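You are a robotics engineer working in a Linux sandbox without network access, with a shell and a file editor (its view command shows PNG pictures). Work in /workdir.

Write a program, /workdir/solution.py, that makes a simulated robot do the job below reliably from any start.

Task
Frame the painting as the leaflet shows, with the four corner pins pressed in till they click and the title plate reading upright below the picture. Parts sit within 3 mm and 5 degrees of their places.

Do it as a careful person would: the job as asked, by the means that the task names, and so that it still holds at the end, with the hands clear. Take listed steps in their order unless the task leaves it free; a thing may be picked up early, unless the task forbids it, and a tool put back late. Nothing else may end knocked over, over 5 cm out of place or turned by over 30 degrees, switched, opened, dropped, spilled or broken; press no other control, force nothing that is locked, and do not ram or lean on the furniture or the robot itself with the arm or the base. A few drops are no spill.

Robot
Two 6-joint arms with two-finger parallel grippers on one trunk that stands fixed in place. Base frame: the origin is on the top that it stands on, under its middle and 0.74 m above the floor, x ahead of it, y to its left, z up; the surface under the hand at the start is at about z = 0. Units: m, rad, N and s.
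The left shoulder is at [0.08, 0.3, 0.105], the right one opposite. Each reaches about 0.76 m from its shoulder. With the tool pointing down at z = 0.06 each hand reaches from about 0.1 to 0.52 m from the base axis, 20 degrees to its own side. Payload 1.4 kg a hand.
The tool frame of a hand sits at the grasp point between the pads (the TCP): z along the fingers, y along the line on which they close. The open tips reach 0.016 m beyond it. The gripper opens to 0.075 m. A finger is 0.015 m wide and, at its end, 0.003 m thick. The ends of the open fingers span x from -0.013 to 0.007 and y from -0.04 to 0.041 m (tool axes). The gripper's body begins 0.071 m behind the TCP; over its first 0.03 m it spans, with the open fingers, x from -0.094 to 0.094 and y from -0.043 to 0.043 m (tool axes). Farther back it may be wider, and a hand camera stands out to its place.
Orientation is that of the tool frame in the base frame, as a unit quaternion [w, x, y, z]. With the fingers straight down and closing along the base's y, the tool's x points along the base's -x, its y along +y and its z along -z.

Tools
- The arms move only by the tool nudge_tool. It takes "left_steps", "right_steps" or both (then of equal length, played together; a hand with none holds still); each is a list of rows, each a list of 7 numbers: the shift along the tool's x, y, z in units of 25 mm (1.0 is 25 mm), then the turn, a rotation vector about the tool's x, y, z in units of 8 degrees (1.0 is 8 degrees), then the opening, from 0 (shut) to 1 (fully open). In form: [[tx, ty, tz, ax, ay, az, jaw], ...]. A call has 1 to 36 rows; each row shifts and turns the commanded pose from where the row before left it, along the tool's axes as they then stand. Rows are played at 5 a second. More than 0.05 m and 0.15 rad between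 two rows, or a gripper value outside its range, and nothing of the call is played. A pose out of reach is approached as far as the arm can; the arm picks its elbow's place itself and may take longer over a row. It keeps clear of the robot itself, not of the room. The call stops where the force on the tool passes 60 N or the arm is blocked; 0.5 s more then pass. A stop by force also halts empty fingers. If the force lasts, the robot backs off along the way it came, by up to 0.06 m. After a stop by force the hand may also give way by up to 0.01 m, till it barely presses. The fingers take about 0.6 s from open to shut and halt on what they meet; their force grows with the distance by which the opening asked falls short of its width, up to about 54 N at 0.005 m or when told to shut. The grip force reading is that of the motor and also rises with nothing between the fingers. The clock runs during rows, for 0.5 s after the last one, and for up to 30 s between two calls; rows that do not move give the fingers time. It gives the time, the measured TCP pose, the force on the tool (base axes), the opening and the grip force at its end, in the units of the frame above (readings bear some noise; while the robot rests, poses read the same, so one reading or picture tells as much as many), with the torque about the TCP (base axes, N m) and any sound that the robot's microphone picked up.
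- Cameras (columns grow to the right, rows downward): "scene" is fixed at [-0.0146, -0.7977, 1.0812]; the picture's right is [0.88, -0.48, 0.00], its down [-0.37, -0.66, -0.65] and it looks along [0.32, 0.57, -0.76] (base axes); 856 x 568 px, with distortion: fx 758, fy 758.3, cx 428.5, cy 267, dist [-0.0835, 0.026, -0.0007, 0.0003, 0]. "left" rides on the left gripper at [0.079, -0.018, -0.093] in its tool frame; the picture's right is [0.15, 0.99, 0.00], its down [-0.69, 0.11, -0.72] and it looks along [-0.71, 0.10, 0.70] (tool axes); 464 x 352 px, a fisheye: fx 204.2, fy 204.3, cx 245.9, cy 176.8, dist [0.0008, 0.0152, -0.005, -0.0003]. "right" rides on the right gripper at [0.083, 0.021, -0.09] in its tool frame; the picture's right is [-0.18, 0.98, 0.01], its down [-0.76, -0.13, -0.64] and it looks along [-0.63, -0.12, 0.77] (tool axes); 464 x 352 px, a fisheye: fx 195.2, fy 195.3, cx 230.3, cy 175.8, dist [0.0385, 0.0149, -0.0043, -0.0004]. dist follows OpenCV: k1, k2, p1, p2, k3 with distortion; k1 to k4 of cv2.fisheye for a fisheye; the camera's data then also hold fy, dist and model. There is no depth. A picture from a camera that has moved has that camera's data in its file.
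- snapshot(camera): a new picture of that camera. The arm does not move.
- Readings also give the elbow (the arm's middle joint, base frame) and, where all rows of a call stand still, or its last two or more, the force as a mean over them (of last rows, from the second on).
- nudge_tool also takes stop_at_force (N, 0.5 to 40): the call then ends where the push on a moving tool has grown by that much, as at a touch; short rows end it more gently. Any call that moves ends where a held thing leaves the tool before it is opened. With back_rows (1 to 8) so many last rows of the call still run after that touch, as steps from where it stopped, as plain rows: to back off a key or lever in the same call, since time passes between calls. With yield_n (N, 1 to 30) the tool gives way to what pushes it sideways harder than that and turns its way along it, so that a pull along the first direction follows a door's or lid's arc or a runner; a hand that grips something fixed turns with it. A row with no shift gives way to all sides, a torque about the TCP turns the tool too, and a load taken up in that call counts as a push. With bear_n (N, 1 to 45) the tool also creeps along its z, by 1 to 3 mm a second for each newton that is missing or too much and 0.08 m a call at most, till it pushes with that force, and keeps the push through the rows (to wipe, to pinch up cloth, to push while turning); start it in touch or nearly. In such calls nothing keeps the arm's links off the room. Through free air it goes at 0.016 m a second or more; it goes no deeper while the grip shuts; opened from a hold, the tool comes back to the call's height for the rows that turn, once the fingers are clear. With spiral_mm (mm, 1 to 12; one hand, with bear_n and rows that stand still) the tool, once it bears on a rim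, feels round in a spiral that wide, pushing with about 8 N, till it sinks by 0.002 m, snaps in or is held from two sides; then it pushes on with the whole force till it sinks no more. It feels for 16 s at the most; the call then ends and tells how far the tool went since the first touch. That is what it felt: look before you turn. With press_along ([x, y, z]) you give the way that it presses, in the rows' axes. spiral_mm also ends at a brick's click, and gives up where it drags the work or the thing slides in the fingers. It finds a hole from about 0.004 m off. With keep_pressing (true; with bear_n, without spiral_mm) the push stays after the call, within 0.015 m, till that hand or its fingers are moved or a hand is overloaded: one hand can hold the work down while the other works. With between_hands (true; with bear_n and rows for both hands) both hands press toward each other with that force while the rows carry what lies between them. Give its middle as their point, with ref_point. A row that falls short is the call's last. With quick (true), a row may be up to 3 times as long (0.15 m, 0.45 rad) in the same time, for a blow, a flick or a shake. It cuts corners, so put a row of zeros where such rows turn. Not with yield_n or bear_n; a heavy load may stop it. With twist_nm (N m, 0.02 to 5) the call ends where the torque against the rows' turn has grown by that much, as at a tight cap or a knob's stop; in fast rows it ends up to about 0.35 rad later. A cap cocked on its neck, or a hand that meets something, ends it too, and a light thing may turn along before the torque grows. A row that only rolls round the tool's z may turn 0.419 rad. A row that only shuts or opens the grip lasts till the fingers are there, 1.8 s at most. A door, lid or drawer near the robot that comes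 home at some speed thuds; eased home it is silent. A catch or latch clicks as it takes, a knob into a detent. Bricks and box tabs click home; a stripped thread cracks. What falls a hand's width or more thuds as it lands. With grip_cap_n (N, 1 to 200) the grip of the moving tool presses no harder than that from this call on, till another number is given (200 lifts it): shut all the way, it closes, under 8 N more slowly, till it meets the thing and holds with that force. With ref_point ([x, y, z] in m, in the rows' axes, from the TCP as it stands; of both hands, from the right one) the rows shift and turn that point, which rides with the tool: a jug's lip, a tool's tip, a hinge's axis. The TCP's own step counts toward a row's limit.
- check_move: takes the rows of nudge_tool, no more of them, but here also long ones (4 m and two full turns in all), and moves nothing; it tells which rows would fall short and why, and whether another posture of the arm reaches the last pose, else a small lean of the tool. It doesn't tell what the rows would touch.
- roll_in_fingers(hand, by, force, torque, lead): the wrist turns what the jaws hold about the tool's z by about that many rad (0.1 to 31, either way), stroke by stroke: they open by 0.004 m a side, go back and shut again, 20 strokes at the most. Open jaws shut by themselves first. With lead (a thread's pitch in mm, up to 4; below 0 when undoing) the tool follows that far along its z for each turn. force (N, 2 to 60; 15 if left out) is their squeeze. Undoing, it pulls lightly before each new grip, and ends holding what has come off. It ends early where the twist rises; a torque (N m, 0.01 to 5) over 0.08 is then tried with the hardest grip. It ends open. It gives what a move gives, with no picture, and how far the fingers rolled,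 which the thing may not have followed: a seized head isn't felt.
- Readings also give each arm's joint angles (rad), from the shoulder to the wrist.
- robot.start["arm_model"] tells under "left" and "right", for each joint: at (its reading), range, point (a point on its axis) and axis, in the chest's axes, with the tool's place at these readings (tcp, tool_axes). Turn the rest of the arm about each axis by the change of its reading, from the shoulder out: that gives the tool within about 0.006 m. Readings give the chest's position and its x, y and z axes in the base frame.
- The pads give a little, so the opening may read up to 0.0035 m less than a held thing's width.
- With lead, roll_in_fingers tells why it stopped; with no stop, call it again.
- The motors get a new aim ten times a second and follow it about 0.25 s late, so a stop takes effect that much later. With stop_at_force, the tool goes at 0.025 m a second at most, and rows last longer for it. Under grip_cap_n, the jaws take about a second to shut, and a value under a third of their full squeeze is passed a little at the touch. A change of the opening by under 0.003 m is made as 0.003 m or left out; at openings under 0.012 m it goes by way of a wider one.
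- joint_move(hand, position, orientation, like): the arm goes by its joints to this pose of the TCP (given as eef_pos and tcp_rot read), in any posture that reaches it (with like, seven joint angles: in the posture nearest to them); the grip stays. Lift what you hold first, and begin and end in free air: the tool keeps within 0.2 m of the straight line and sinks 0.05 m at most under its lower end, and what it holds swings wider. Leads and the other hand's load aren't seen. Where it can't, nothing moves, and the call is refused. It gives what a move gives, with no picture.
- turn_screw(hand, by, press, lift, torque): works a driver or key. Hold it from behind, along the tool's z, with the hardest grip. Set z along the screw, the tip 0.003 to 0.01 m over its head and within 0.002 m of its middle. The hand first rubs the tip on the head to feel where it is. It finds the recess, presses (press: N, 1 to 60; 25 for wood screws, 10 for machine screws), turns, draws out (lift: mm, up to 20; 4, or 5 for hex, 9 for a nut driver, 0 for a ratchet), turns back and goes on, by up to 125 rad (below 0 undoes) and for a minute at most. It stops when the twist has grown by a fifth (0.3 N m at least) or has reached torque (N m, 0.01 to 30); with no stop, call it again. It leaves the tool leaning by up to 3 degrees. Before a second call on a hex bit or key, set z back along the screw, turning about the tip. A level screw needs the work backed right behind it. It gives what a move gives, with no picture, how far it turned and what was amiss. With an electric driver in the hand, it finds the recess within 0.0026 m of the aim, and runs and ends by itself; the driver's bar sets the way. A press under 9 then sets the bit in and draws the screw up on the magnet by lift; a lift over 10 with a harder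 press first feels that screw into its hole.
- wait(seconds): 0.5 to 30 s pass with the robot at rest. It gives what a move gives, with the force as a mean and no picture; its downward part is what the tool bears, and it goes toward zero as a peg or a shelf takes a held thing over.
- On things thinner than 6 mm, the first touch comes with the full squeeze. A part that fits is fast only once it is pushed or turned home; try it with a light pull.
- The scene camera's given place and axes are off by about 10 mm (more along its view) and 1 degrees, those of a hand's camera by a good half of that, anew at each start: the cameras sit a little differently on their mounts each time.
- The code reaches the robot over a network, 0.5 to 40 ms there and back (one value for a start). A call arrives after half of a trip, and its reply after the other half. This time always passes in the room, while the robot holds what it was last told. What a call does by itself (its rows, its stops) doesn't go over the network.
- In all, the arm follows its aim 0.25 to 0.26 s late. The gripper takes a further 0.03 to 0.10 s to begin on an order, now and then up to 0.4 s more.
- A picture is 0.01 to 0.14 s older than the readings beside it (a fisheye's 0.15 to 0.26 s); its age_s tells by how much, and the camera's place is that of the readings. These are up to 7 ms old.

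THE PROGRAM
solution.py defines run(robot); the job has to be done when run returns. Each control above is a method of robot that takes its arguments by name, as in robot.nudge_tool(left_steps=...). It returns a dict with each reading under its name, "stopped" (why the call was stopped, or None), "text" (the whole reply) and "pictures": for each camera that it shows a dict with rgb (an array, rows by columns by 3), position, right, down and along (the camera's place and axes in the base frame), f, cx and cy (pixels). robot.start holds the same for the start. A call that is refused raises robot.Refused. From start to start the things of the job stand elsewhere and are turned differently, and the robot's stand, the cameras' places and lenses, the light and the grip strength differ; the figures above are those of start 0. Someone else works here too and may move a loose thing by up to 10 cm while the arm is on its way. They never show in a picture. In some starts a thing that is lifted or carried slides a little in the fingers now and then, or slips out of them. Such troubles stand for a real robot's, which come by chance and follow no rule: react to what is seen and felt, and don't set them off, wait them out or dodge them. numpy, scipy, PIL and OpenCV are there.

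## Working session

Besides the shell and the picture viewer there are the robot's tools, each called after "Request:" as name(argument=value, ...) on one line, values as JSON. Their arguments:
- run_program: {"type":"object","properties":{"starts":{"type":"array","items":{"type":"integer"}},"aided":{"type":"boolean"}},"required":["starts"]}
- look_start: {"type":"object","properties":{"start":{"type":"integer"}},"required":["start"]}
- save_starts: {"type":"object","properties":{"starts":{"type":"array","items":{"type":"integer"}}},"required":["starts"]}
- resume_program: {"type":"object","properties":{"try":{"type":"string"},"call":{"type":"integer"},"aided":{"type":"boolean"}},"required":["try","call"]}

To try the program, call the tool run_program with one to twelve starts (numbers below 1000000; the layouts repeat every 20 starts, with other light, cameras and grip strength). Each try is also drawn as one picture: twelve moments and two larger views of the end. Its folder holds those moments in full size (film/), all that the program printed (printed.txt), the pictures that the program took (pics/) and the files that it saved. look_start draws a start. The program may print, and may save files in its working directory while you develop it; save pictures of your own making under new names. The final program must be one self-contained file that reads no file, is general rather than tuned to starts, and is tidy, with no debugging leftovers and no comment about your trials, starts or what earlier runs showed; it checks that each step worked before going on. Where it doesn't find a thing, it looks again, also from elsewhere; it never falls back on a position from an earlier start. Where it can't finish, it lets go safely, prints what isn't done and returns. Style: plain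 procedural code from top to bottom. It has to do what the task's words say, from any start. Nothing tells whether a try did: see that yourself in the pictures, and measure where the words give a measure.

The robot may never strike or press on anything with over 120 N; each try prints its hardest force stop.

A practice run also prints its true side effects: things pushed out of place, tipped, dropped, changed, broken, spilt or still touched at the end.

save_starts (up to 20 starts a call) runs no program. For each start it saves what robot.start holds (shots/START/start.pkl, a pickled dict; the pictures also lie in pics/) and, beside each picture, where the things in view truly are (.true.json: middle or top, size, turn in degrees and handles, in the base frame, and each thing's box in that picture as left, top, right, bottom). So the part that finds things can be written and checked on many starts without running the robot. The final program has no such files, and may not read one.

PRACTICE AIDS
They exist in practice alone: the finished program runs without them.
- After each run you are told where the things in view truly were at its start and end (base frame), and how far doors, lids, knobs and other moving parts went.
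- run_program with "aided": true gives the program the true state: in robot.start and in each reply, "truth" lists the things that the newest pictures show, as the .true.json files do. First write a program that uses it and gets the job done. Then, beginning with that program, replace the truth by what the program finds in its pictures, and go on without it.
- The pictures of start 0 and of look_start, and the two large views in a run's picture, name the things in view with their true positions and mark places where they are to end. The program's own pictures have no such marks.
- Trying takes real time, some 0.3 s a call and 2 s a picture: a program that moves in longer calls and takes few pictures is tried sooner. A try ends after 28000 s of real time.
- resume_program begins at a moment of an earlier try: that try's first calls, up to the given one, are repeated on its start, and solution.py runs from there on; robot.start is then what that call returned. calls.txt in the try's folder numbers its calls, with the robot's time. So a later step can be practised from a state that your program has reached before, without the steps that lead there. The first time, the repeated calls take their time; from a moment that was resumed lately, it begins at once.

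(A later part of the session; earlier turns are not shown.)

```bash
cd /workdir && ls && wc -l src/* && cat src/00_head* src/10_geometry* src/20_room*
```

```text
__pycache__
build.sh
crop.py
data.py
dev.py
e1.py
e2.py
e3.py
e4.py
ed.py
ex
geo.py
kin.pkl
lib.py
par.sh
pics
runs
shots
solution.py
src
st.sh
start0
t1.py
t10.py
t11.py
t12.py
t13.py
t14.py
t15.py
t16.py
t17.py
t18.py
t2.py
t20.py
t21.py
t22.py
t23.py
t24.py
t25.py
t26.py
t27.py
t28.py
t29.py
t3.py
t30.py
t31.py
t32.py
t33.py
t34.py
t35.py
t36.py
t37.py
t38.py
t39.py
t4.py
t40.py
t41.py
t42.py
t43.py
t44.py
t45.py
t5.py
t6.py
t7.py
t8.py
t9.py
trk.py
v
vw.py
    38 src/00_head.py
   172 src/10_geometry.py
   109 src/20_room.py
   147 src/30_motion.py
   255 src/40_vision.py
   146 src/50_painting.py
   114 src/55_calibrate.py
   139 src/58_parts.py
    64 src/59_holes.py
   149 src/60_survey.py
    97 src/62_looks.py
   149 src/70_grasps.py
   217 src/72_handling.py
   177 src/80_rails.py
   215 src/84_pins.py
    46 src/90_run.py
  2234 total
"""Frame the painting: long rails, short rails, four corner pins, then the title plate."""
import math
from functools import lru_cache
from itertools import product
from types import SimpleNamespace

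import cv2
import numpy as np
from scipy.spatial.distance import cdist
from scipy.spatial.transform import Rotation

DEG = np.pi / 180
UP = np.array([0.0, 0.0, 1.0])
DOWN = np.diag([-1.0, 1.0, -1.0, 1.0])
FULL_OPENING = 0.075


# The kit's sizes at scale 1 (m); the scale is measured. Heights count from the top of the painting's mount.
KIT = [("long rail", "long", 2), ("short rail", "short", 2), ("title plate", "plate", 1), ("corner pin", "pin", 4)]
CANVAS = np.array([0.119, 0.089])
CANVAS_TOP = 0.0038
MOUNT = np.array([0.142, 0.112])
CORNER = np.array([0.132, 0.102])
BOARD = np.array([0.438, 0.164])
BOARD_TOP, TABLE_TOP = -0.009, -0.013
HOLE_RADIUS = 0.0035
SIGNS = [(-1, -1), (1, -1), (1, 1), (-1, 1)]
RAIL_HALF, RAIL_HEIGHT, NOTCH_HALF, OVERHANG, INLAY = 0.012, 0.018, 0.0125, 0.028, 0.0086
HEAD = [(0.0081, 0.0), (0.0081, 0.0098), (0.0063, 0.0129)]
SHAFT = [(0.0026, 0.0), (0.0026, -0.0212), (0.0015, -0.0224)]
PLATE, TITLE = np.array([0.035, 0.008, 0.008]), "FAR TREES"
PEG, PEG_PLACE, PEG_HOLE = [(0.0022, 0.0), (0.0022, -0.008), (0.0015, -0.009)], 0.024, 0.0027
FIXTURES = [((-0.142, -0.112, -0.02), (0.142, 0.112, 0.0)), ((-0.119, -0.089, -0.02), (0.119, 0.089, CANVAS_TOP)),
            ((-0.424, -0.012, -0.02), (-0.35, 0.012, 0.005)), ((0.36, -0.121, -0.02), (0.394, 0.121, 0.021))]
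# A finger's sections: distance behind the tip, near and far edge along the hand's x, thickness.
FINGER_SECTIONS = [(0.0, 0.005, -0.005, 0.003), (0.003, 0.007, -0.008, 0.003), (0.008, 0.007, -0.012, 0.005),
                   (0.014, 0.007, -0.017, 0.006), (0.022, 0.007, -0.023, 0.008), (0.034, 0.007, -0.033, 0.012),
                   (0.05, 0.007, -0.05, 0.019), (0.07, 0.007, -0.085, 0.025), (0.085, 0.007, -0.093, 0.025)]
# ---------------------------------------------------------------- poses and cameras

def rot(vector):
    return cv2.Rodrigues(np.asarray(vector, float))[0]


def rotvec(matrix):
    return Rotation.from_matrix(matrix[:3, :3]).as_rotvec()


def frame(place=(0, 0, 0), axes=None):
    pose = np.eye(4)
    pose[:3, 3] = place
    if axes is not None:
        pose[:3, :3] = axes
    return pose


def turn(x=0.0, y=0.0, z=0.0):
    return frame(axes=rot([x, y, z]))


def flat(x, y, z, yaw):
    return frame((x, y, z), rot([0, 0, yaw]))


def inv(pose):
    return frame(-pose[:3, :3].T @ pose[:3, 3], pose[:3, :3].T)


def put(pose, points):
    return np.asarray(points, float) @ pose[:3, :3].T + pose[:3, 3]


def nudged(pose, change):
    """The pose after a shift and a turn in its own axes."""
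    return pose @ frame(change[:3], rot(change[3:6]))


def raised(pose, height):
    return frame((0, 0, height)) @ pose


def heading(pose):
    return np.arctan2(pose[1, 0], pose[0, 0])


def wrapped(angle, period=2 * np.pi):
    return (angle + period / 2) % period - period / 2


def norm(vectors):
    return np.linalg.norm(vectors, axis=-1)


def unit(vectors):
    return vectors / (norm(vectors)[..., None] + 1e-12)


def within(points, half):
    return (np.abs(points[..., :2]) < half).all(-1)


def stated_pose(picture):
    """The camera's pose as the robot states it."""
    u, _, v = np.linalg.svd(np.array([picture["right"], picture["down"], picture["along"]]).T)
    return frame(picture["position"], u @ v)


def project(picture, points):
    """Pixels of points given in the camera's frame."""
    x, y, z = points[..., 0], points[..., 1], points[..., 2]
    k = picture["dist"]
    if picture["model"] == "fisheye":
        radius = np.hypot(x, y) + 1e-12
        angle = np.arctan2(radius, z)
        a = np.minimum(angle * angle, 2.5)
        gain = angle * (1 + a * (k[0] + a * (k[1] + a * (k[2] + a * k[3])))) / radius
        u, v = x * gain, y * gain
    else:
        x, y = x / np.maximum(z, 1e-3), y / np.maximum(z, 1e-3)
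        a = np.minimum(x * x + y * y, 1.5)
        gain = 1 + a * (k[0] + a * (k[1] + a * k[4]))
        u = x * gain + 2 * k[2] * x * y + k[3] * (a + 2 * x * x)
        v = y * gain + k[2] * (a + 2 * y * y) + 2 * k[3] * x * y
    return np.stack([picture["cx"] + picture["f"] * u, picture["cy"] + picture["fy"] * v], -1)


def rays(picture, pixels):
    """Unit directions of pixels in the camera's frame."""
    pixels = np.asarray(pixels, float)
    lens = np.array([[picture["f"], 0, picture["cx"]], [0, picture["fy"], picture["cy"]], [0, 0, 1]])
    undistort = cv2.fisheye.undistortPoints if picture["model"] == "fisheye" else cv2.undistortPoints
    plain = undistort(pixels.reshape(-1, 1, 2), lens, np.asarray(picture["dist"], float)).reshape(-1, 2)
    return unit(np.c_[plain, np.ones(len(plain))]).reshape(pixels.shape[:-1] + (3,))


# ---------------------------------------------------------------- arm kinematics
# Joints here are: swing, shoulder, elbow, wrist pitch, wrist side tilt and roll.

USED_JOINTS = [0, 1, 3, 4, 5, 6]


def make_arm(start, name):
    """Link lengths and joint ranges of one arm, from the robot's own model."""
    model = start["arm_model"][name]
    point = np.array(model["point"])[USED_JOINTS] + start["chest position"]
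    axis = np.array(model["axis"])[USED_JOINTS]
    tool = frame(np.add(model["tcp"], start["chest position"]), np.array(model["tool_axes"]).T)
    wrist = point[4] + axis[4] * ((point[5] - point[4]) @ axis[4])
    ahead = np.cross(axis[1], UP)
    hand_ahead = axis[4] * np.sign(axis[4] @ ahead)
    hand_up = np.cross(hand_ahead, axis[1])
    arm = SimpleNamespace(
        name=name, side=np.sign(point[0][1]), base=np.r_[point[0][:2], point[1][2]],
        shoulder=(point[1] - point[0]) @ ahead, upper=norm(point[2] - point[1]), fore=norm(point[3] - point[2]),
        drop=np.array([(wrist - point[3]) @ hand_ahead, 0, (wrist - point[3]) @ hand_up]),
        wrist=put(inv(tool), wrist), offset=np.zeros(6), stand=frame(), tip=frame((0, 0, 0.0155)), mount=None,
        aim=read_pose(start, name), jaw=start[name + "_opening"], held=None, cast=np.ones(3), snags=[])
    arm.sense = np.sign([axis[0][2], 1, axis[2] @ axis[1], axis[3] @ axis[1], axis[4] @ hand_ahead, -axis[5] @ tool[:3, 2]])
    arm.zero = joints_of(arm, tool) - arm.sense * np.array(model["at"])[USED_JOINTS]
    arm.low, arm.high = arm.zero + np.sort(arm.sense * np.array(model["range"])[USED_JOINTS].T, axis=0)
    return arm


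def read_pose(reply, name):
    w, x, y, z = reply[name + "_tcp_rot"]
    return frame(reply[name + "_eef_pos"], Rotation.from_quat([x, y, z, w]).as_matrix())


def joints_of(arm, tool):
    """Joint angles for a pose of the TCP; the elbow is straight where the pose is too far off."""
    x, y, z = put(tool, arm.wrist) - arm.base
    swing = math.atan2(y, x)
    axes = rot([0, 0, -swing]) @ tool[:3, :3] @ DOWN[:3, :3]
    pitch = math.atan2(axes[0, 2], axes[2, 2])
    side = -math.asin(min(1.0, max(-1.0, axes[1, 2])))
    roll = math.atan2(axes[1, 0], axes[1, 1])
    out, _, up = np.array([math.hypot(x, y) - arm.shoulder, 0, z]) - rot([0, pitch, 0]) @ arm.drop
    bend = (out ** 2 + up ** 2 - arm.upper ** 2 - arm.fore ** 2) / (2 * arm.upper * arm.fore)
    elbow = math.acos(min(1.0, max(-1.0, bend)))
    shoulder = math.atan2(out, up) - math.atan2(arm.fore * math.sin(elbow), arm.upper + arm.fore * math.cos(elbow))
    return np.array([swing, shoulder, elbow, pitch - shoulder - elbow, side, roll])


def links_of(arm, joints):
    """Shoulder, elbow, wrist pitch joint and wrist centre."""
    swing, shoulder, elbow, wrist = joints[:4]
    steps = [[arm.shoulder, 0, 0], [arm.upper * math.sin(shoulder), 0, arm.upper * math.cos(shoulder)],
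             [arm.fore * math.sin(shoulder + elbow), 0, arm.fore * math.cos(shoulder + elbow)],
             rot([0, shoulder + elbow + wrist, 0]) @ arm.drop]
    return np.cumsum(steps, axis=0) @ rot([0, 0, swing]).T + arm.base


def tool_of(arm, joints):
    axes = (rot([0, 0, joints[0]]) @ rot([0, joints[1] + joints[2] + joints[3], 0])
            @ rot([joints[4], 0, 0]) @ rot([0, 0, joints[5]]) @ DOWN[:3, :3])
    return frame(links_of(arm, joints)[3] - axes @ arm.wrist, axes)


def hand_of(arm, joints):
    """Where the fingertips truly are when the motors read these joints."""
    return arm.stand @ tool_of(arm, joints + arm.offset) @ arm.tip


def joints_for(arm, hand):
    return joints_of(arm, inv(arm.stand) @ hand @ inv(arm.tip)) - arm.offset


def slack(arm, joints):
    """How far the nearest joint is from its end, the elbow from being stretched, or the arm from where it once got stuck (rad)."""
    return min((joints - arm.low).min(), (arm.high - joints).min(), joints[2] - 0.3, *(norm(joints - snag) - 0.2 for snag in arm.snags))
# ---------------------------------------------------------------- keeping clear of things

def block(pose, low, high):
    """An obstacle: a box between two corners given in the pose's frame."""
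    low, high = np.array(low, float), np.array(high, float)
    return inv(pose @ frame((low + high) / 2)), (high - low) / 2


def distance_to(obstacle, points):
    over = np.abs(put(obstacle[0], points)) - obstacle[1]
    return norm(np.maximum(over, 0)) + np.minimum(over.max(-1), 0)


def gap(balls, obstacles):
    """The least room between balls (x, y, z, radius) and obstacles."""
    return min([(distance_to(o, balls[:, :3]) - balls[:, 3]).min() for o in obstacles], default=1.0)


def moved(pose, balls):
    return np.c_[put(pose, balls[:, :3]), balls[:, 3]]


@lru_cache
def hand_balls(opening):
    """Fingers and gripper body as balls in the hand's frame, whose origin lies between the fingertips."""
    balls = []
    for back, near, far, thick in FINGER_SECTIONS:
        for x, side in product(np.linspace(near - thick / 2, far + thick / 2, 4), (-1, 1)):
            balls.append([x, side * (opening + thick) / 2, -max(back, thick / 2, -1.1 * x), thick / 2])
    balls += [[x, y, -0.105, 0.014] for x in (-0.005, -0.043, -0.081) for y in (-0.03, 0.0, 0.03)]
    balls += [[-0.044, 0, -back, 0.032] for back in (0.13, 0.17)]
    return np.array(balls)


def hand_shape(arm, opening):
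    camera = put(arm.mount, (0, 0, -0.016))
    stalk = np.linspace(camera, [-0.044, 0, -0.135], 5)[1:4]
    return np.vstack([hand_balls(round(opening, 3)), np.c_[stalk, [0.008] * 3], np.r_[camera, 0.017]])


def link_balls(arm, joints):
    shoulder, elbow, pitch, wrist = put(arm.stand, links_of(arm, joints + arm.offset))
    motor = wrist + 0.045 * rot([0, 0, joints[0]]) @ rot([0, joints[1:4].sum(), 0])[:, 0]
    centres = np.vstack([np.linspace(shoulder, elbow, 6), np.linspace(elbow, pitch, 6)[1:], wrist, motor])
    return np.c_[centres, np.full(len(centres), 0.04)]


def leaflet(job):
    return block(job.board @ frame((0, 0.17, TABLE_TOP)) @ turn(x=-35 * DEG), (-0.211, 0, 0), (0.211, 0.025, 0.33))


def furniture(job):
    """What stands about and has to be given a wide berth: leaflet, wall, shelves, the robot's mast and the arms' feet."""
    things = [leaflet(job),
              block(flat(*job.board[:3, 3], -np.pi / 2), (-2, 0.37, -1), (2, 1, 1)),
              block(job.board, (-1, -0.3, -1), (-0.62, 1, 1)),
              block(frame(), (-0.2, -0.085, -0.1), (0.085, 0.085, 0.9))]
    return things + [block(frame(arm.base), (-0.085, -0.075, -0.2), (0.077, 0.075, 0.02)) for arm in job.arms]


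def fixtures(job):
    """The painting and the two holder blocks on the board."""
    return [block(pose, np.multiply(low, job.scale), np.multiply(high, job.scale))
            for pose, (low, high) in zip([job.painting] * 2 + [job.board] * 2, FIXTURES)]


def floors(job):
    return [block(job.board, np.r_[-BOARD, -0.1] * job.scale, np.r_[BOARD, BOARD_TOP] * job.scale),
            block(job.board, (-2, -2, -0.5), (2, 2, TABLE_TOP * job.scale))]


def clutter(job, but=None):
    """Fixtures, a margin over the canvas, and all parts that lie somewhere."""
    lying = [part for part in job.parts if part is not but and part.pose is not None and part.grip is None]
    canvas = block(job.painting, np.r_[-CANVAS, 0] * job.scale, np.r_[CANVAS, CANVAS_TOP + 0.0018] * job.scale)
    return fixtures(job) + [canvas] + [block(part.pose, low * job.scale, high * job.scale)
                                       for part in lying for low, high in part.boxes]


def part_balls(job, part):
    """A part as balls in its own frame."""
    balls = []
    for low, high in part.boxes:
        radius = np.sort(high - low)[1] / 2
        inset = np.minimum(radius, (high - low) / 2)
        count = 2 + int(norm(high - low - 2 * inset) / max(radius, 0.006))
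        balls += [[*centre, radius] for centre in np.linspace(low + inset, high - inset, count)]
    return np.array(balls) * job.scale


def other(job, arm):
    return job.arms[arm is job.arms[0]]


def elbow_room(job, arm, joints, opening, load=None, alone=False):
    """The room that the arm and its load have from the furniture and from the robot itself."""
    shape = hand_shape(arm, opening) if load is None else np.vstack([hand_shape(arm, opening), load])
    hand, links = moved(hand_of(arm, joints), shape), link_balls(arm, joints)
    mate = other(job, arm)
    theirs = np.vstack([link_balls(mate, mate.joints), moved(hand_now(mate), hand_shape(mate, mate.jaw)[::-3])])
    mine = np.vstack([hand, links[4:]])
    apart = [(cdist(a[:, :3], b[:, :3]) - a[:, 3, None] - b[:, 3]).min() for a, b in ((mine, theirs), (hand, links[:6]))]
    return min(gap(mine, furniture(job)), 1.0 if alone else apart[0] - 0.015, apart[1] - 0.022)


def load_of(job, arm):
    return None if arm.held is None else moved(arm.held.grip, part_balls(job, arm.held))
```

```bash
cd /workdir && cat src/30_motion*
```

```text
# ---------------------------------------------------------------- moving

SETTLING_ROWS = 2


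class Trouble(Exception):
    """A step did not work out."""


def hand_now(arm):
    return hand_of(arm, arm.joints)


def take_readings(job, reply):
    job.clicks += any(sound in str(reply.get("heard")) for sound in ("snap", "click"))
    for arm in job.arms:
        arm.joints = arm.zero + arm.sense * np.array(reply[arm.name + "_joint angles"])[USED_JOINTS]
        arm.opening = reply[arm.name + "_opening"]
        arm.force = np.array(reply.get(arm.name + "_mean force", reply[arm.name + "_wrist_force"]))


def play(job, arm, path, jaw=None, **options):
    """Command a list of postures, one a row, and let the arm come to rest. Returns the reply, with "cut" set if it ended early."""
    arm.jaw = min(max(arm.jaw if jaw is None else jaw, 0.0), FULL_OPENING)
    rows = []
    for joints in [*path] + [path[-1]] * SETTLING_ROWS:
        goal = tool_of(arm, joints)
        shift, spin = (goal - arm.aim)[:3, 3], rotvec(inv(arm.aim) @ goal)
        count = 1 + int(max(norm(shift) / 0.045, norm(spin) / 0.14))
        for i in range(count):
            axes = arm.aim[:3, :3] @ rot(spin * i / count)
            rows.append(np.r_[shift @ axes / count / 0.025, spin / count / (8 * DEG), arm.jaw / FULL_OPENING].tolist())
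        arm.aim = goal
    for first in range(0, len(rows), 36):
        reply = job.robot.nudge_tool(**{arm.name + "_steps": rows[first:first + 36]}, **options)
        take_readings(job, reply)
        reply["cut"] = bool(reply["stopped"]) or "out of reach" in reply["text"]
        if reply["cut"] or "bear_n" in options:
            arm.aim = tool_of(arm, arm.joints)
            break
    return reply


def aimed(arm):
    return joints_of(arm, arm.aim)


def set_jaw(job, arm, opening, **options):
    play(job, arm, [aimed(arm)], opening, **options)


def line(arm, start, goal, step=0.012):
    """Postures along a straight line between two poses of the hand."""
    spin = rotvec(inv(start) @ goal)
    count = 1 + int(max(norm((goal - start)[:3, 3]), 0.15 * norm(spin)) / step)
    return [joints_for(arm, frame(start[:3, 3] * (1 - t) + goal[:3, 3] * t, start[:3, :3] @ rot(spin * t)))
            for t in np.linspace(0, 1, count + 1)[1:]]


def glide(job, arm, goal, step=0.012, **options):
    """Move the hand in a straight line from where it truly is, allowing for the lag by which it trails its command."""
    lag = aimed(arm) - arm.joints
    return play(job, arm, [joints + lag for joints in line(arm, hand_now(arm), goal, step)], **options)


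def shift(job, arm, by, step=0.012, **options):
    """Move the hand's command by a vector without turning it."""
    start = hand_of(arm, aimed(arm))
    return play(job, arm, line(arm, start, frame(by) @ start, step), **options)


def steer(job, arm, point, target, tolerance, tries):
    """Bring a point of the hand to a target in free air, by the readings. Tells whether it got there."""
    for attempt in range(tries + 1):
        miss = target - put(hand_now(arm), point)
        if norm(miss * [1, 1, 0.7]) < tolerance:
            return True
        if attempt == tries or attempt and arm.force[2] > 12:
            return False
        shift(job, arm, miss * (0.5 if attempt else 0.8), 0.006)


def swing(arm, start, goal, arch):
    """Postures eased from one to another, with the shoulder lifting the hand by an arch on the way."""
    a, b = tool_of(arm, start), tool_of(arm, goal)
    turning = max(norm(rotvec(inv(a) @ b)), np.abs(goal - start).max(), 2 * arch)
    count = 2 + int(max(norm((a - b)[:3, 3]) / 0.028, turning / 0.09))
    t = (1 - np.cos(np.linspace(0, np.pi, count + 1)[1:, None])) / 2
    path = start + (goal - start) * t
    path[:, 1] -= arch * 2 * np.sqrt(t * (1 - t))[:, 0]
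    return list(np.clip(path, arm.low + 0.02, arm.high - 0.02))


def is_free(job, arm, path):
    """Whether a path keeps a safe distance from everything; near its ends, as much as they do."""
    load, things = load_of(job, arm), clutter(job) + floors(job)
    opening = max(arm.jaw, arm.opening)
    shape = hand_shape(arm, opening) if load is None else np.vstack([hand_shape(arm, opening), load])

    def room(joints):
        return np.array([gap(moved(hand_of(arm, joints), shape), things), elbow_room(job, arm, joints, opening, load)])

    ends = [(joints, room(joints) - 0.004) for joints in (path[0], path[-1])]
    return all((room(joints) >= np.min([[0.025] * 2] + [had + 0.03 * np.abs(joints - end).max() for end, had in ends], axis=0)).all()
               for joints in path[2::4] + path[::4] + path[1::2])


def posture(arm, bearing, radius, height, lean=0.0, roll=0.0):
    """Joints that put the fingertips at a bearing and radius from the arm's foot, leaning outward."""
    return joints_for(arm, flat(*arm.base[:2], height, bearing) @ frame((radius, 0, 0)) @ turn(y=-lean) @ turn(z=roll) @ DOWN)


def find_way(job, arm, goal):
    """A path through free air to a posture, or None."""
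    start = aimed(arm)
    for attempt in range(150):
        stops = [start, goal]
        for share in ([], [0.5], [0.0, 1.0])[(attempt > 3) + (attempt > 50)]:
            near = start + (goal - start) * share
            via = posture(arm, near[0], *job.dice.uniform([0.25, 0.1, 0.1], [0.42, 0.18, 0.4]), near[5])
            stops.insert(-1, np.clip(via + job.dice.normal(size=6) * [0.25, 0, 0, 0, 0.2, 0.6], arm.low + 0.05, arm.high - 0.05))
        path = [joints for a, b in zip(stops, stops[1:]) for joints in swing(arm, a, b, 0.1 * (attempt % 4))]
        if is_free(job, arm, [start] + path):
            return path + [goal]
    return None


def follow(job, arm, path, jaw=None):
    if path is None:
        raise Trouble(f"the {arm.name} arm has no free way")
    reply = play(job, arm, path, jaw)
    if reply["cut"]:
        if not reply["stopped"]:
            arm.snags.append(path[-1])
        raise Trouble(f"the {arm.name} arm was held up: {reply['stopped'] or 'out of reach'}")


def travel(job, arm, goal, jaw=None):
    follow(job, arm, find_way(job, arm, goal), jaw)


def park(job, arm):
    goal = posture(arm, arm.side * 25 * DEG, 0.27, 0.16, 0.25)
    if np.abs(goal - arm.joints).max() > 0.05:
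        travel(job, arm, goal)
```

```bash
cd /workdir && cat src/84_pins* src/90_run*
```

```text
# ---------------------------------------------------------------- pins and plate

FLEX = 0.0002  # how far the readings run ahead of a pressing hand, m/N


def sockets(job, part, pose):
    """The holes that take the part's shaft or pegs when it sits at a pose, their radius, and how far those stand out."""
    places, radius, length = ([0], HOLE_RADIUS, -SHAFT[-1][1]) if part.kind == "pin" else ([-PEG_PLACE, PEG_PLACE], PEG_HOLE, -PEG[-1][1])
    return put(pose, np.outer(places, (job.scale, 0, 0))), radius * job.scale, length * job.scale


def crosswise(eye, target, views):
    """How nearly an eye looks at a target from the side, for the view to which it stands most across."""
    ways = unit((np.array([eye] + [view.pose[:3, 3] for view in views]) - target) * [1, 1, 0.3])
    return np.abs(np.cross(ways[0], ways)[:, 2]).max()


def watch(job, arm, seat, views):
    """Place the other hand's camera to see the held part over its seat from a new side. Returns its view or None."""
    holes, _, length = sockets(job, arm.held, job.painting @ seat)
    points = [hole + UP * np.linspace(0, length * 0.6 + 0.008, 8)[:, None] for hole in holes]
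    points = np.vstack([holes.mean(0)] + points + [put(job.painting, job.spots[:2 * len(holes)] * job.scale)])

    def liking(eye, target):
        return crosswise(eye, target, views) - 1.5 * abs(from_above(eye, target) - 0.5)

    return go_and_look(job, other(job, arm), points, 0.13, liking, 0.035, 2.2)


def tie_to_holes(job, arm, seat, view):
    """Correct a view's pose by the holes under the held part. Tells whether it shows any."""
    holes, radius, _ = sockets(job, arm.held, job.painting @ seat)
    known = anchor(job, view)
    local = inv(hand_now(arm) @ arm.held.grip)
    holes = [hole for hole in holes if not hidden(put(local, view.pose[:3, 3]), put(local, rim(hole, radius)[:, :3]), arm.held.boxes[:1] * job.scale).any()]
    found = [find_hole([view], frame(hole), radius, (0.004, 0.004, 0.002)) + (hole,) for hole in holes]
    errors = [hole - place for place, seen, hole in found if seen]
    say("    view", view.arm.name, known, (np.array(errors) * 1000).round(1).tolist(), (put(inv(job.painting @ frame(seat[:3, 3])), view.pose[:3, 3]) * 100).round(), end="")  #DEBUG
    if errors:
        view.pose = frame(np.mean(errors, axis=0)) @ view.pose
    return bool(errors)


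def sight(job, arm, seat):
    """Measure from two sides how the held part stands over the holes of its seat, and note that in its grip."""
    part, views, own = arm.held, [], look(job, arm.name)
    for attempt in range(4):
        view = watch(job, arm, seat, views) if attempt else own
        if view is not None and tie_to_holes(job, arm, seat, view):
            views.append(view)
            if crosswise(view.pose[:3, 3], hand_now(arm)[:3, 3], views) > 0.6:
                break
    else:
        views += [own] * all(view is not own for view in views)
    guess = hand_now(arm) @ part.grip
    pivot = frame(guess[:3, 3], hand_now(arm)[:3, :3])
    pose, score = locate(job, part, views, guess, pivot, (2.5, 2, 2.5, 1, 5, 1.5), 10)
    say("  sight", round(score, 2), mm(inv(job.painting @ seat) @ pose), "change", mm(inv(pivot) @ pose @ inv(guess) @ pivot))  #DEBUG
    if score > 0.4:
        part.grip = inv(hand_now(arm)) @ pose
    keep("sight", job, part, views)  #DEBUG


def askew(job, arm, seat):
    """How far the held part is turned from its seat, in units of what its holes put up with."""
    leeway = (3, 3, 360) if arm.held.kind == "pin" else (3, 1.5, 0.7)
    return norm(rotvec(inv(job.painting @ seat) @ hand_now(arm) @ arm.held.grip) / DEG / leeway)


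def ease_off(job, arm, lag):
    """Stop pressing: command where the arm is, plus the lag that it had in free air."""
    play(job, arm, np.linspace(aimed(arm), arm.joints + lag, 5)[1:])


def dip(job, arm, seat):
    """Ease the held part's shaft or pegs down into their holes till they meet something. Returns how deep they got."""
    _, _, length = sockets(job, arm.held, seat)
    tip, hole = put(arm.held.grip, -UP * length), put(job.painting, seat[:3, 3])
    for step in range(14):
        miss = hole - put(hand_now(arm), tip)
        if miss[2] > -0.003 and norm(miss[:2]) < 0.0004 + 0.00004 * step:
            break
        shift(job, arm, np.r_[0.7 * miss[:2], np.clip(0.6 * (miss[2] + 0.002), -0.002, 0.002)], 0.003)
    say("  dip", step, (miss @ job.painting[:3, :3] * -1000).round(1), round(askew(job, arm, seat), 1), round(arm.force[2]), end=" ->")  #DEBUG
    lag, free, depth = aimed(arm) - arm.joints, arm.force[2], 0.0
    for _ in range(9):
        shift(job, arm, np.r_[0.5 * miss[:2], -0.0025 if depth < 0.004 else -0.004], 0.0015)
        miss = hole - put(hand_now(arm), tip)
        say((miss @ job.painting[:3, :3] * -1000).round(1), round(arm.force[2]), end="")  #DEBUG
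        depth = max(depth, miss[2])
        if norm(miss[:2]) > 0.0035 or arm.force[2] > free + 9 or depth > min(length + 0.002, 0.011):
            break
    truth(job, "", (arm.held.kind,))  #DEBUG
    ease_off(job, arm, lag)
    return depth


def insert(job, arm, seat):
    """Bring the held part's shaft or pegs into their holes with no force, and let go. seat is in the painting's frame."""
    part = arm.held
    _, _, length = sockets(job, part, seat)
    bring(job, arm, raised(seat, length - 0.012))
    poised = job.painting @ raised(seat, length + 0.009)
    lower(job, arm, poised @ inv(part.grip), 0.002)
    for attempt in range(10):
        still_held(arm)
        sight(job, arm, seat)
        far_off = askew(job, arm, seat) > 2.5
        for _ in range(2):
            if askew(job, arm, seat) > 1:
                glide(job, arm, poised @ inv(part.grip), 0.004)
        if far_off and attempt % 2 == 0:
            continue
        depth = dip(job, arm, seat)
        if depth > 0.006:
            part.seat, part.squared = seat, hand_now(arm)[:3, 1] @ job.painting[:3, :3]
            let_go(job, arm)
            rise(job, arm)
            truth(job, "", (part.kind,))  #DEBUG
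            return
        shift(job, arm, UP * (0.01 + depth), 0.004)
        steer(job, arm, part.grip[:3, 3], poised[:3, 3], 0.003, 3)
    raise Trouble(f"the {part.name} does not go into its hole")


def press(job, part, width, height, force):
    """Press a part down in its seat till it clicks or up to a force. The fingertips start at a height over the seat; returns their last.

    With a width it is gripped, across the way that it was last gripped, which sets it straight; else shut fingertips push on its top.
    """
    def spot():
        return job.painting @ frame(np.r_[put(inv(job.painting) @ part.pose, part.middle)[:2], part.seat[2, 3] + height])

    hands = [turn(z=yaw * DEG) @ turn(y=lean * DEG) @ DOWN @ frame((width / 10, 0, 0)) for yaw, lean in product(range(0, 360, 15), range(-35, 36, 5))]
    holds = [SimpleNamespace(arm=arm, hand=hand, width=width, cost=6 * norm(hand[:2, 2]) + 2 * abs(hand[:3, 1] @ part.squared))
             for arm, hand in product(job.arms, hands)]
    options = easiest(job, holds, [spot()], things_near(job, part, part.pose))
    if not options:
        raise Trouble(f"no hand can press on the {part.name}")
    arm, hand = options[0][1].arm, options[0][1].hand
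    view = hover(job, arm, spot() @ hand, 0.05)
    follow_painting(job, view)
    pose, score = locate(job, part, [view], part.pose, job.painting @ part.seat, (0.4, 0.4, 3, 5, 5, 0.5), 10)
    keep("press", job, part, view)  #DEBUG
    part.pose, part.squared = pose if score > 0.45 else part.pose, hand[:3, 1]
    hand = spot() @ hand
    set_jaw(job, arm, 2.2 * width)
    lower(job, arm, hand)
    lag, clicks = aimed(arm) - arm.joints, job.clicks
    set_jaw(job, arm, 0.0)
    there = abs(arm.opening - width) < 0.004
    say("  press", arm.name, round(score, 2), mm(inv(job.painting @ frame(part.seat[:3, 3])) @ pose), hand[:3, 2].round(2), round(height, 4), arm.opening, end="")  #DEBUG
    for _ in range(22):
        if there and job.clicks == clicks and arm.force[2] < force:
            shift(job, arm, np.r_[0.4 * (hand - hand_now(arm))[:2, 3], -0.004], 0.002)
            say(((hand_now(arm) - hand)[:3, 3] @ job.painting[:3, :3] * 1000).round().astype(int), round(arm.force[2]), end="")  #DEBUG
    height += (hand_now(arm) - hand)[2, 3] + FLEX * arm.force[2]
    ease_off(job, arm, lag)
    set_jaw(job, arm, 1.8 * width)
    rise(job, arm)
    truth(job, "", (part.kind,))  #DEBUG
    return height


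def check_seat(job, part):
    """Look from two sides how a part sits in its holes. Returns its pose in its seat's frame, or None where it is not there."""
    views = views_of_painting(job, sockets(job, part, raised(job.painting @ part.seat, 0.008))[0], 0.15)
    seat = job.painting @ part.seat
    fits = [with_title(job, part, *locate(job, part, views, raised(seat, height), seat, (1.5, 1.5, 3, 3, 3, 1), 10), views[0])
            for height in np.arange(0, sockets(job, part, seat)[2] - 0.002, 0.006)]
    part.pose, score = max(fits, key=lambda found: found[1])
    say("  seat", part.name, round(score, 2), mm(inv(seat) @ part.pose)); keep("seat", job, part, views)  #DEBUG
    return inv(seat) @ part.pose if score > 0.5 else None


def set_pin(job, sign):
    """Put a pin into a corner's hole and press it in till it clicks."""
    seat = frame(np.r_[sign * CORNER, RAIL_HEIGHT] * job.scale)
    pins = [part for part in job.parts if part.kind == "pin" and not part.done]
    if all(part.seat is None for part in pins):
        arm, goal = fetch(job, pins, lambda part: alike(part, raised(seat, 0.009)))
        job.clicks = 0
        insert(job, arm, raised(goal, -0.009))
    part = next(part for part in pins if part.seat is not None)
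    part.pose, height = job.painting @ raised(seat, 0.009), 0.0105
    for attempt in range(5):
        if not job.clicks:
            height = max(press(job, part, 2 * HEAD[0][0] * job.scale, height, 45), 0.004)
        off = frame() if job.clicks else check_seat(job, part)
        if off is None:
            part.pose = part.seat = None
            raise Trouble(f"a {part.name} is not in its hole")
        if job.clicks or attempt > 1 and off[2, 3] < 0.0012:
            part.pose, part.done = job.painting @ seat, True
            return
    raise Trouble(f"a {part.name} does not click in")


def set_plate(job):
    """Put the title plate upright into the bottom rail's holes and see that it sits flat."""
    seat = flat(0, -CORNER[1] * job.scale, RAIL_HEIGHT * job.scale, 0)
    part = next(part for part in job.parts if part.kind == "plate")
    arm, _ = fetch(job, [part], lambda part: [raised(seat, 0.001)])
    insert(job, arm, seat)
    for force in (15, 30, 45, 0):
        off = check_seat(job, part)
        if off is not None and norm(off[:3, 3]) < 0.0022 and off[2, 3] < 0.0012 and norm(rotvec(off)) < 3.5 * DEG:
            part.done = True
            return
        if not force or off is None or norm(off[:2, 3]) > 0.003 or norm(rotvec(off)) > 15 * DEG:
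            part.seat = None
            raise Trouble(f"the {part.name} does not sit upright in its holes")
        press(job, part, 0.0, off[2, 3] + PLATE[2] + 0.004, force)


# ---------------------------------------------------------------- the job

def persist(job, step, *arguments):
    """Do a step, and where it goes wrong lay down what is held and begin it again."""
    for tries_left in range(8, -1, -1):
        try:
            empty_hands(job)
            return step(job, *arguments)
        except Trouble as trouble:
            say("TROUBLE", trouble)  #DEBUG
            if not tries_left:
                raise
        finally:  #DEBUG
            mark(job, step.__name__)  #DEBUG


def withdraw(job):
    """Take both hands, open, clear of the work."""
    for arm in job.arms:
        park(job, arm)
        set_jaw(job, arm, FULL_OPENING)


def frame_painting(job):
    find_painting(job)
    persist(job, calibrate)
    persist(job, find_all, job.parts, 1)
    persist(job, clear_the_way)
    persist(job, build_frame, *persist(job, sort_long_rails))
    for sign in sorted(SIGNS):
        persist(job, set_pin, sign)
    persist(job, set_plate)


def run(robot):
    job = make_job(robot)
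    try:
        frame_painting(job)
    except (Trouble, robot.Refused) as trouble:
        print(f"Stopped because {trouble}. Not in place: {', '.join(part.name for part in job.parts if not part.done)}.")
    try:
        persist(job, withdraw)
    except (Trouble, robot.Refused) as trouble:
        print(f"The hands are not clear because {trouble}.")
```

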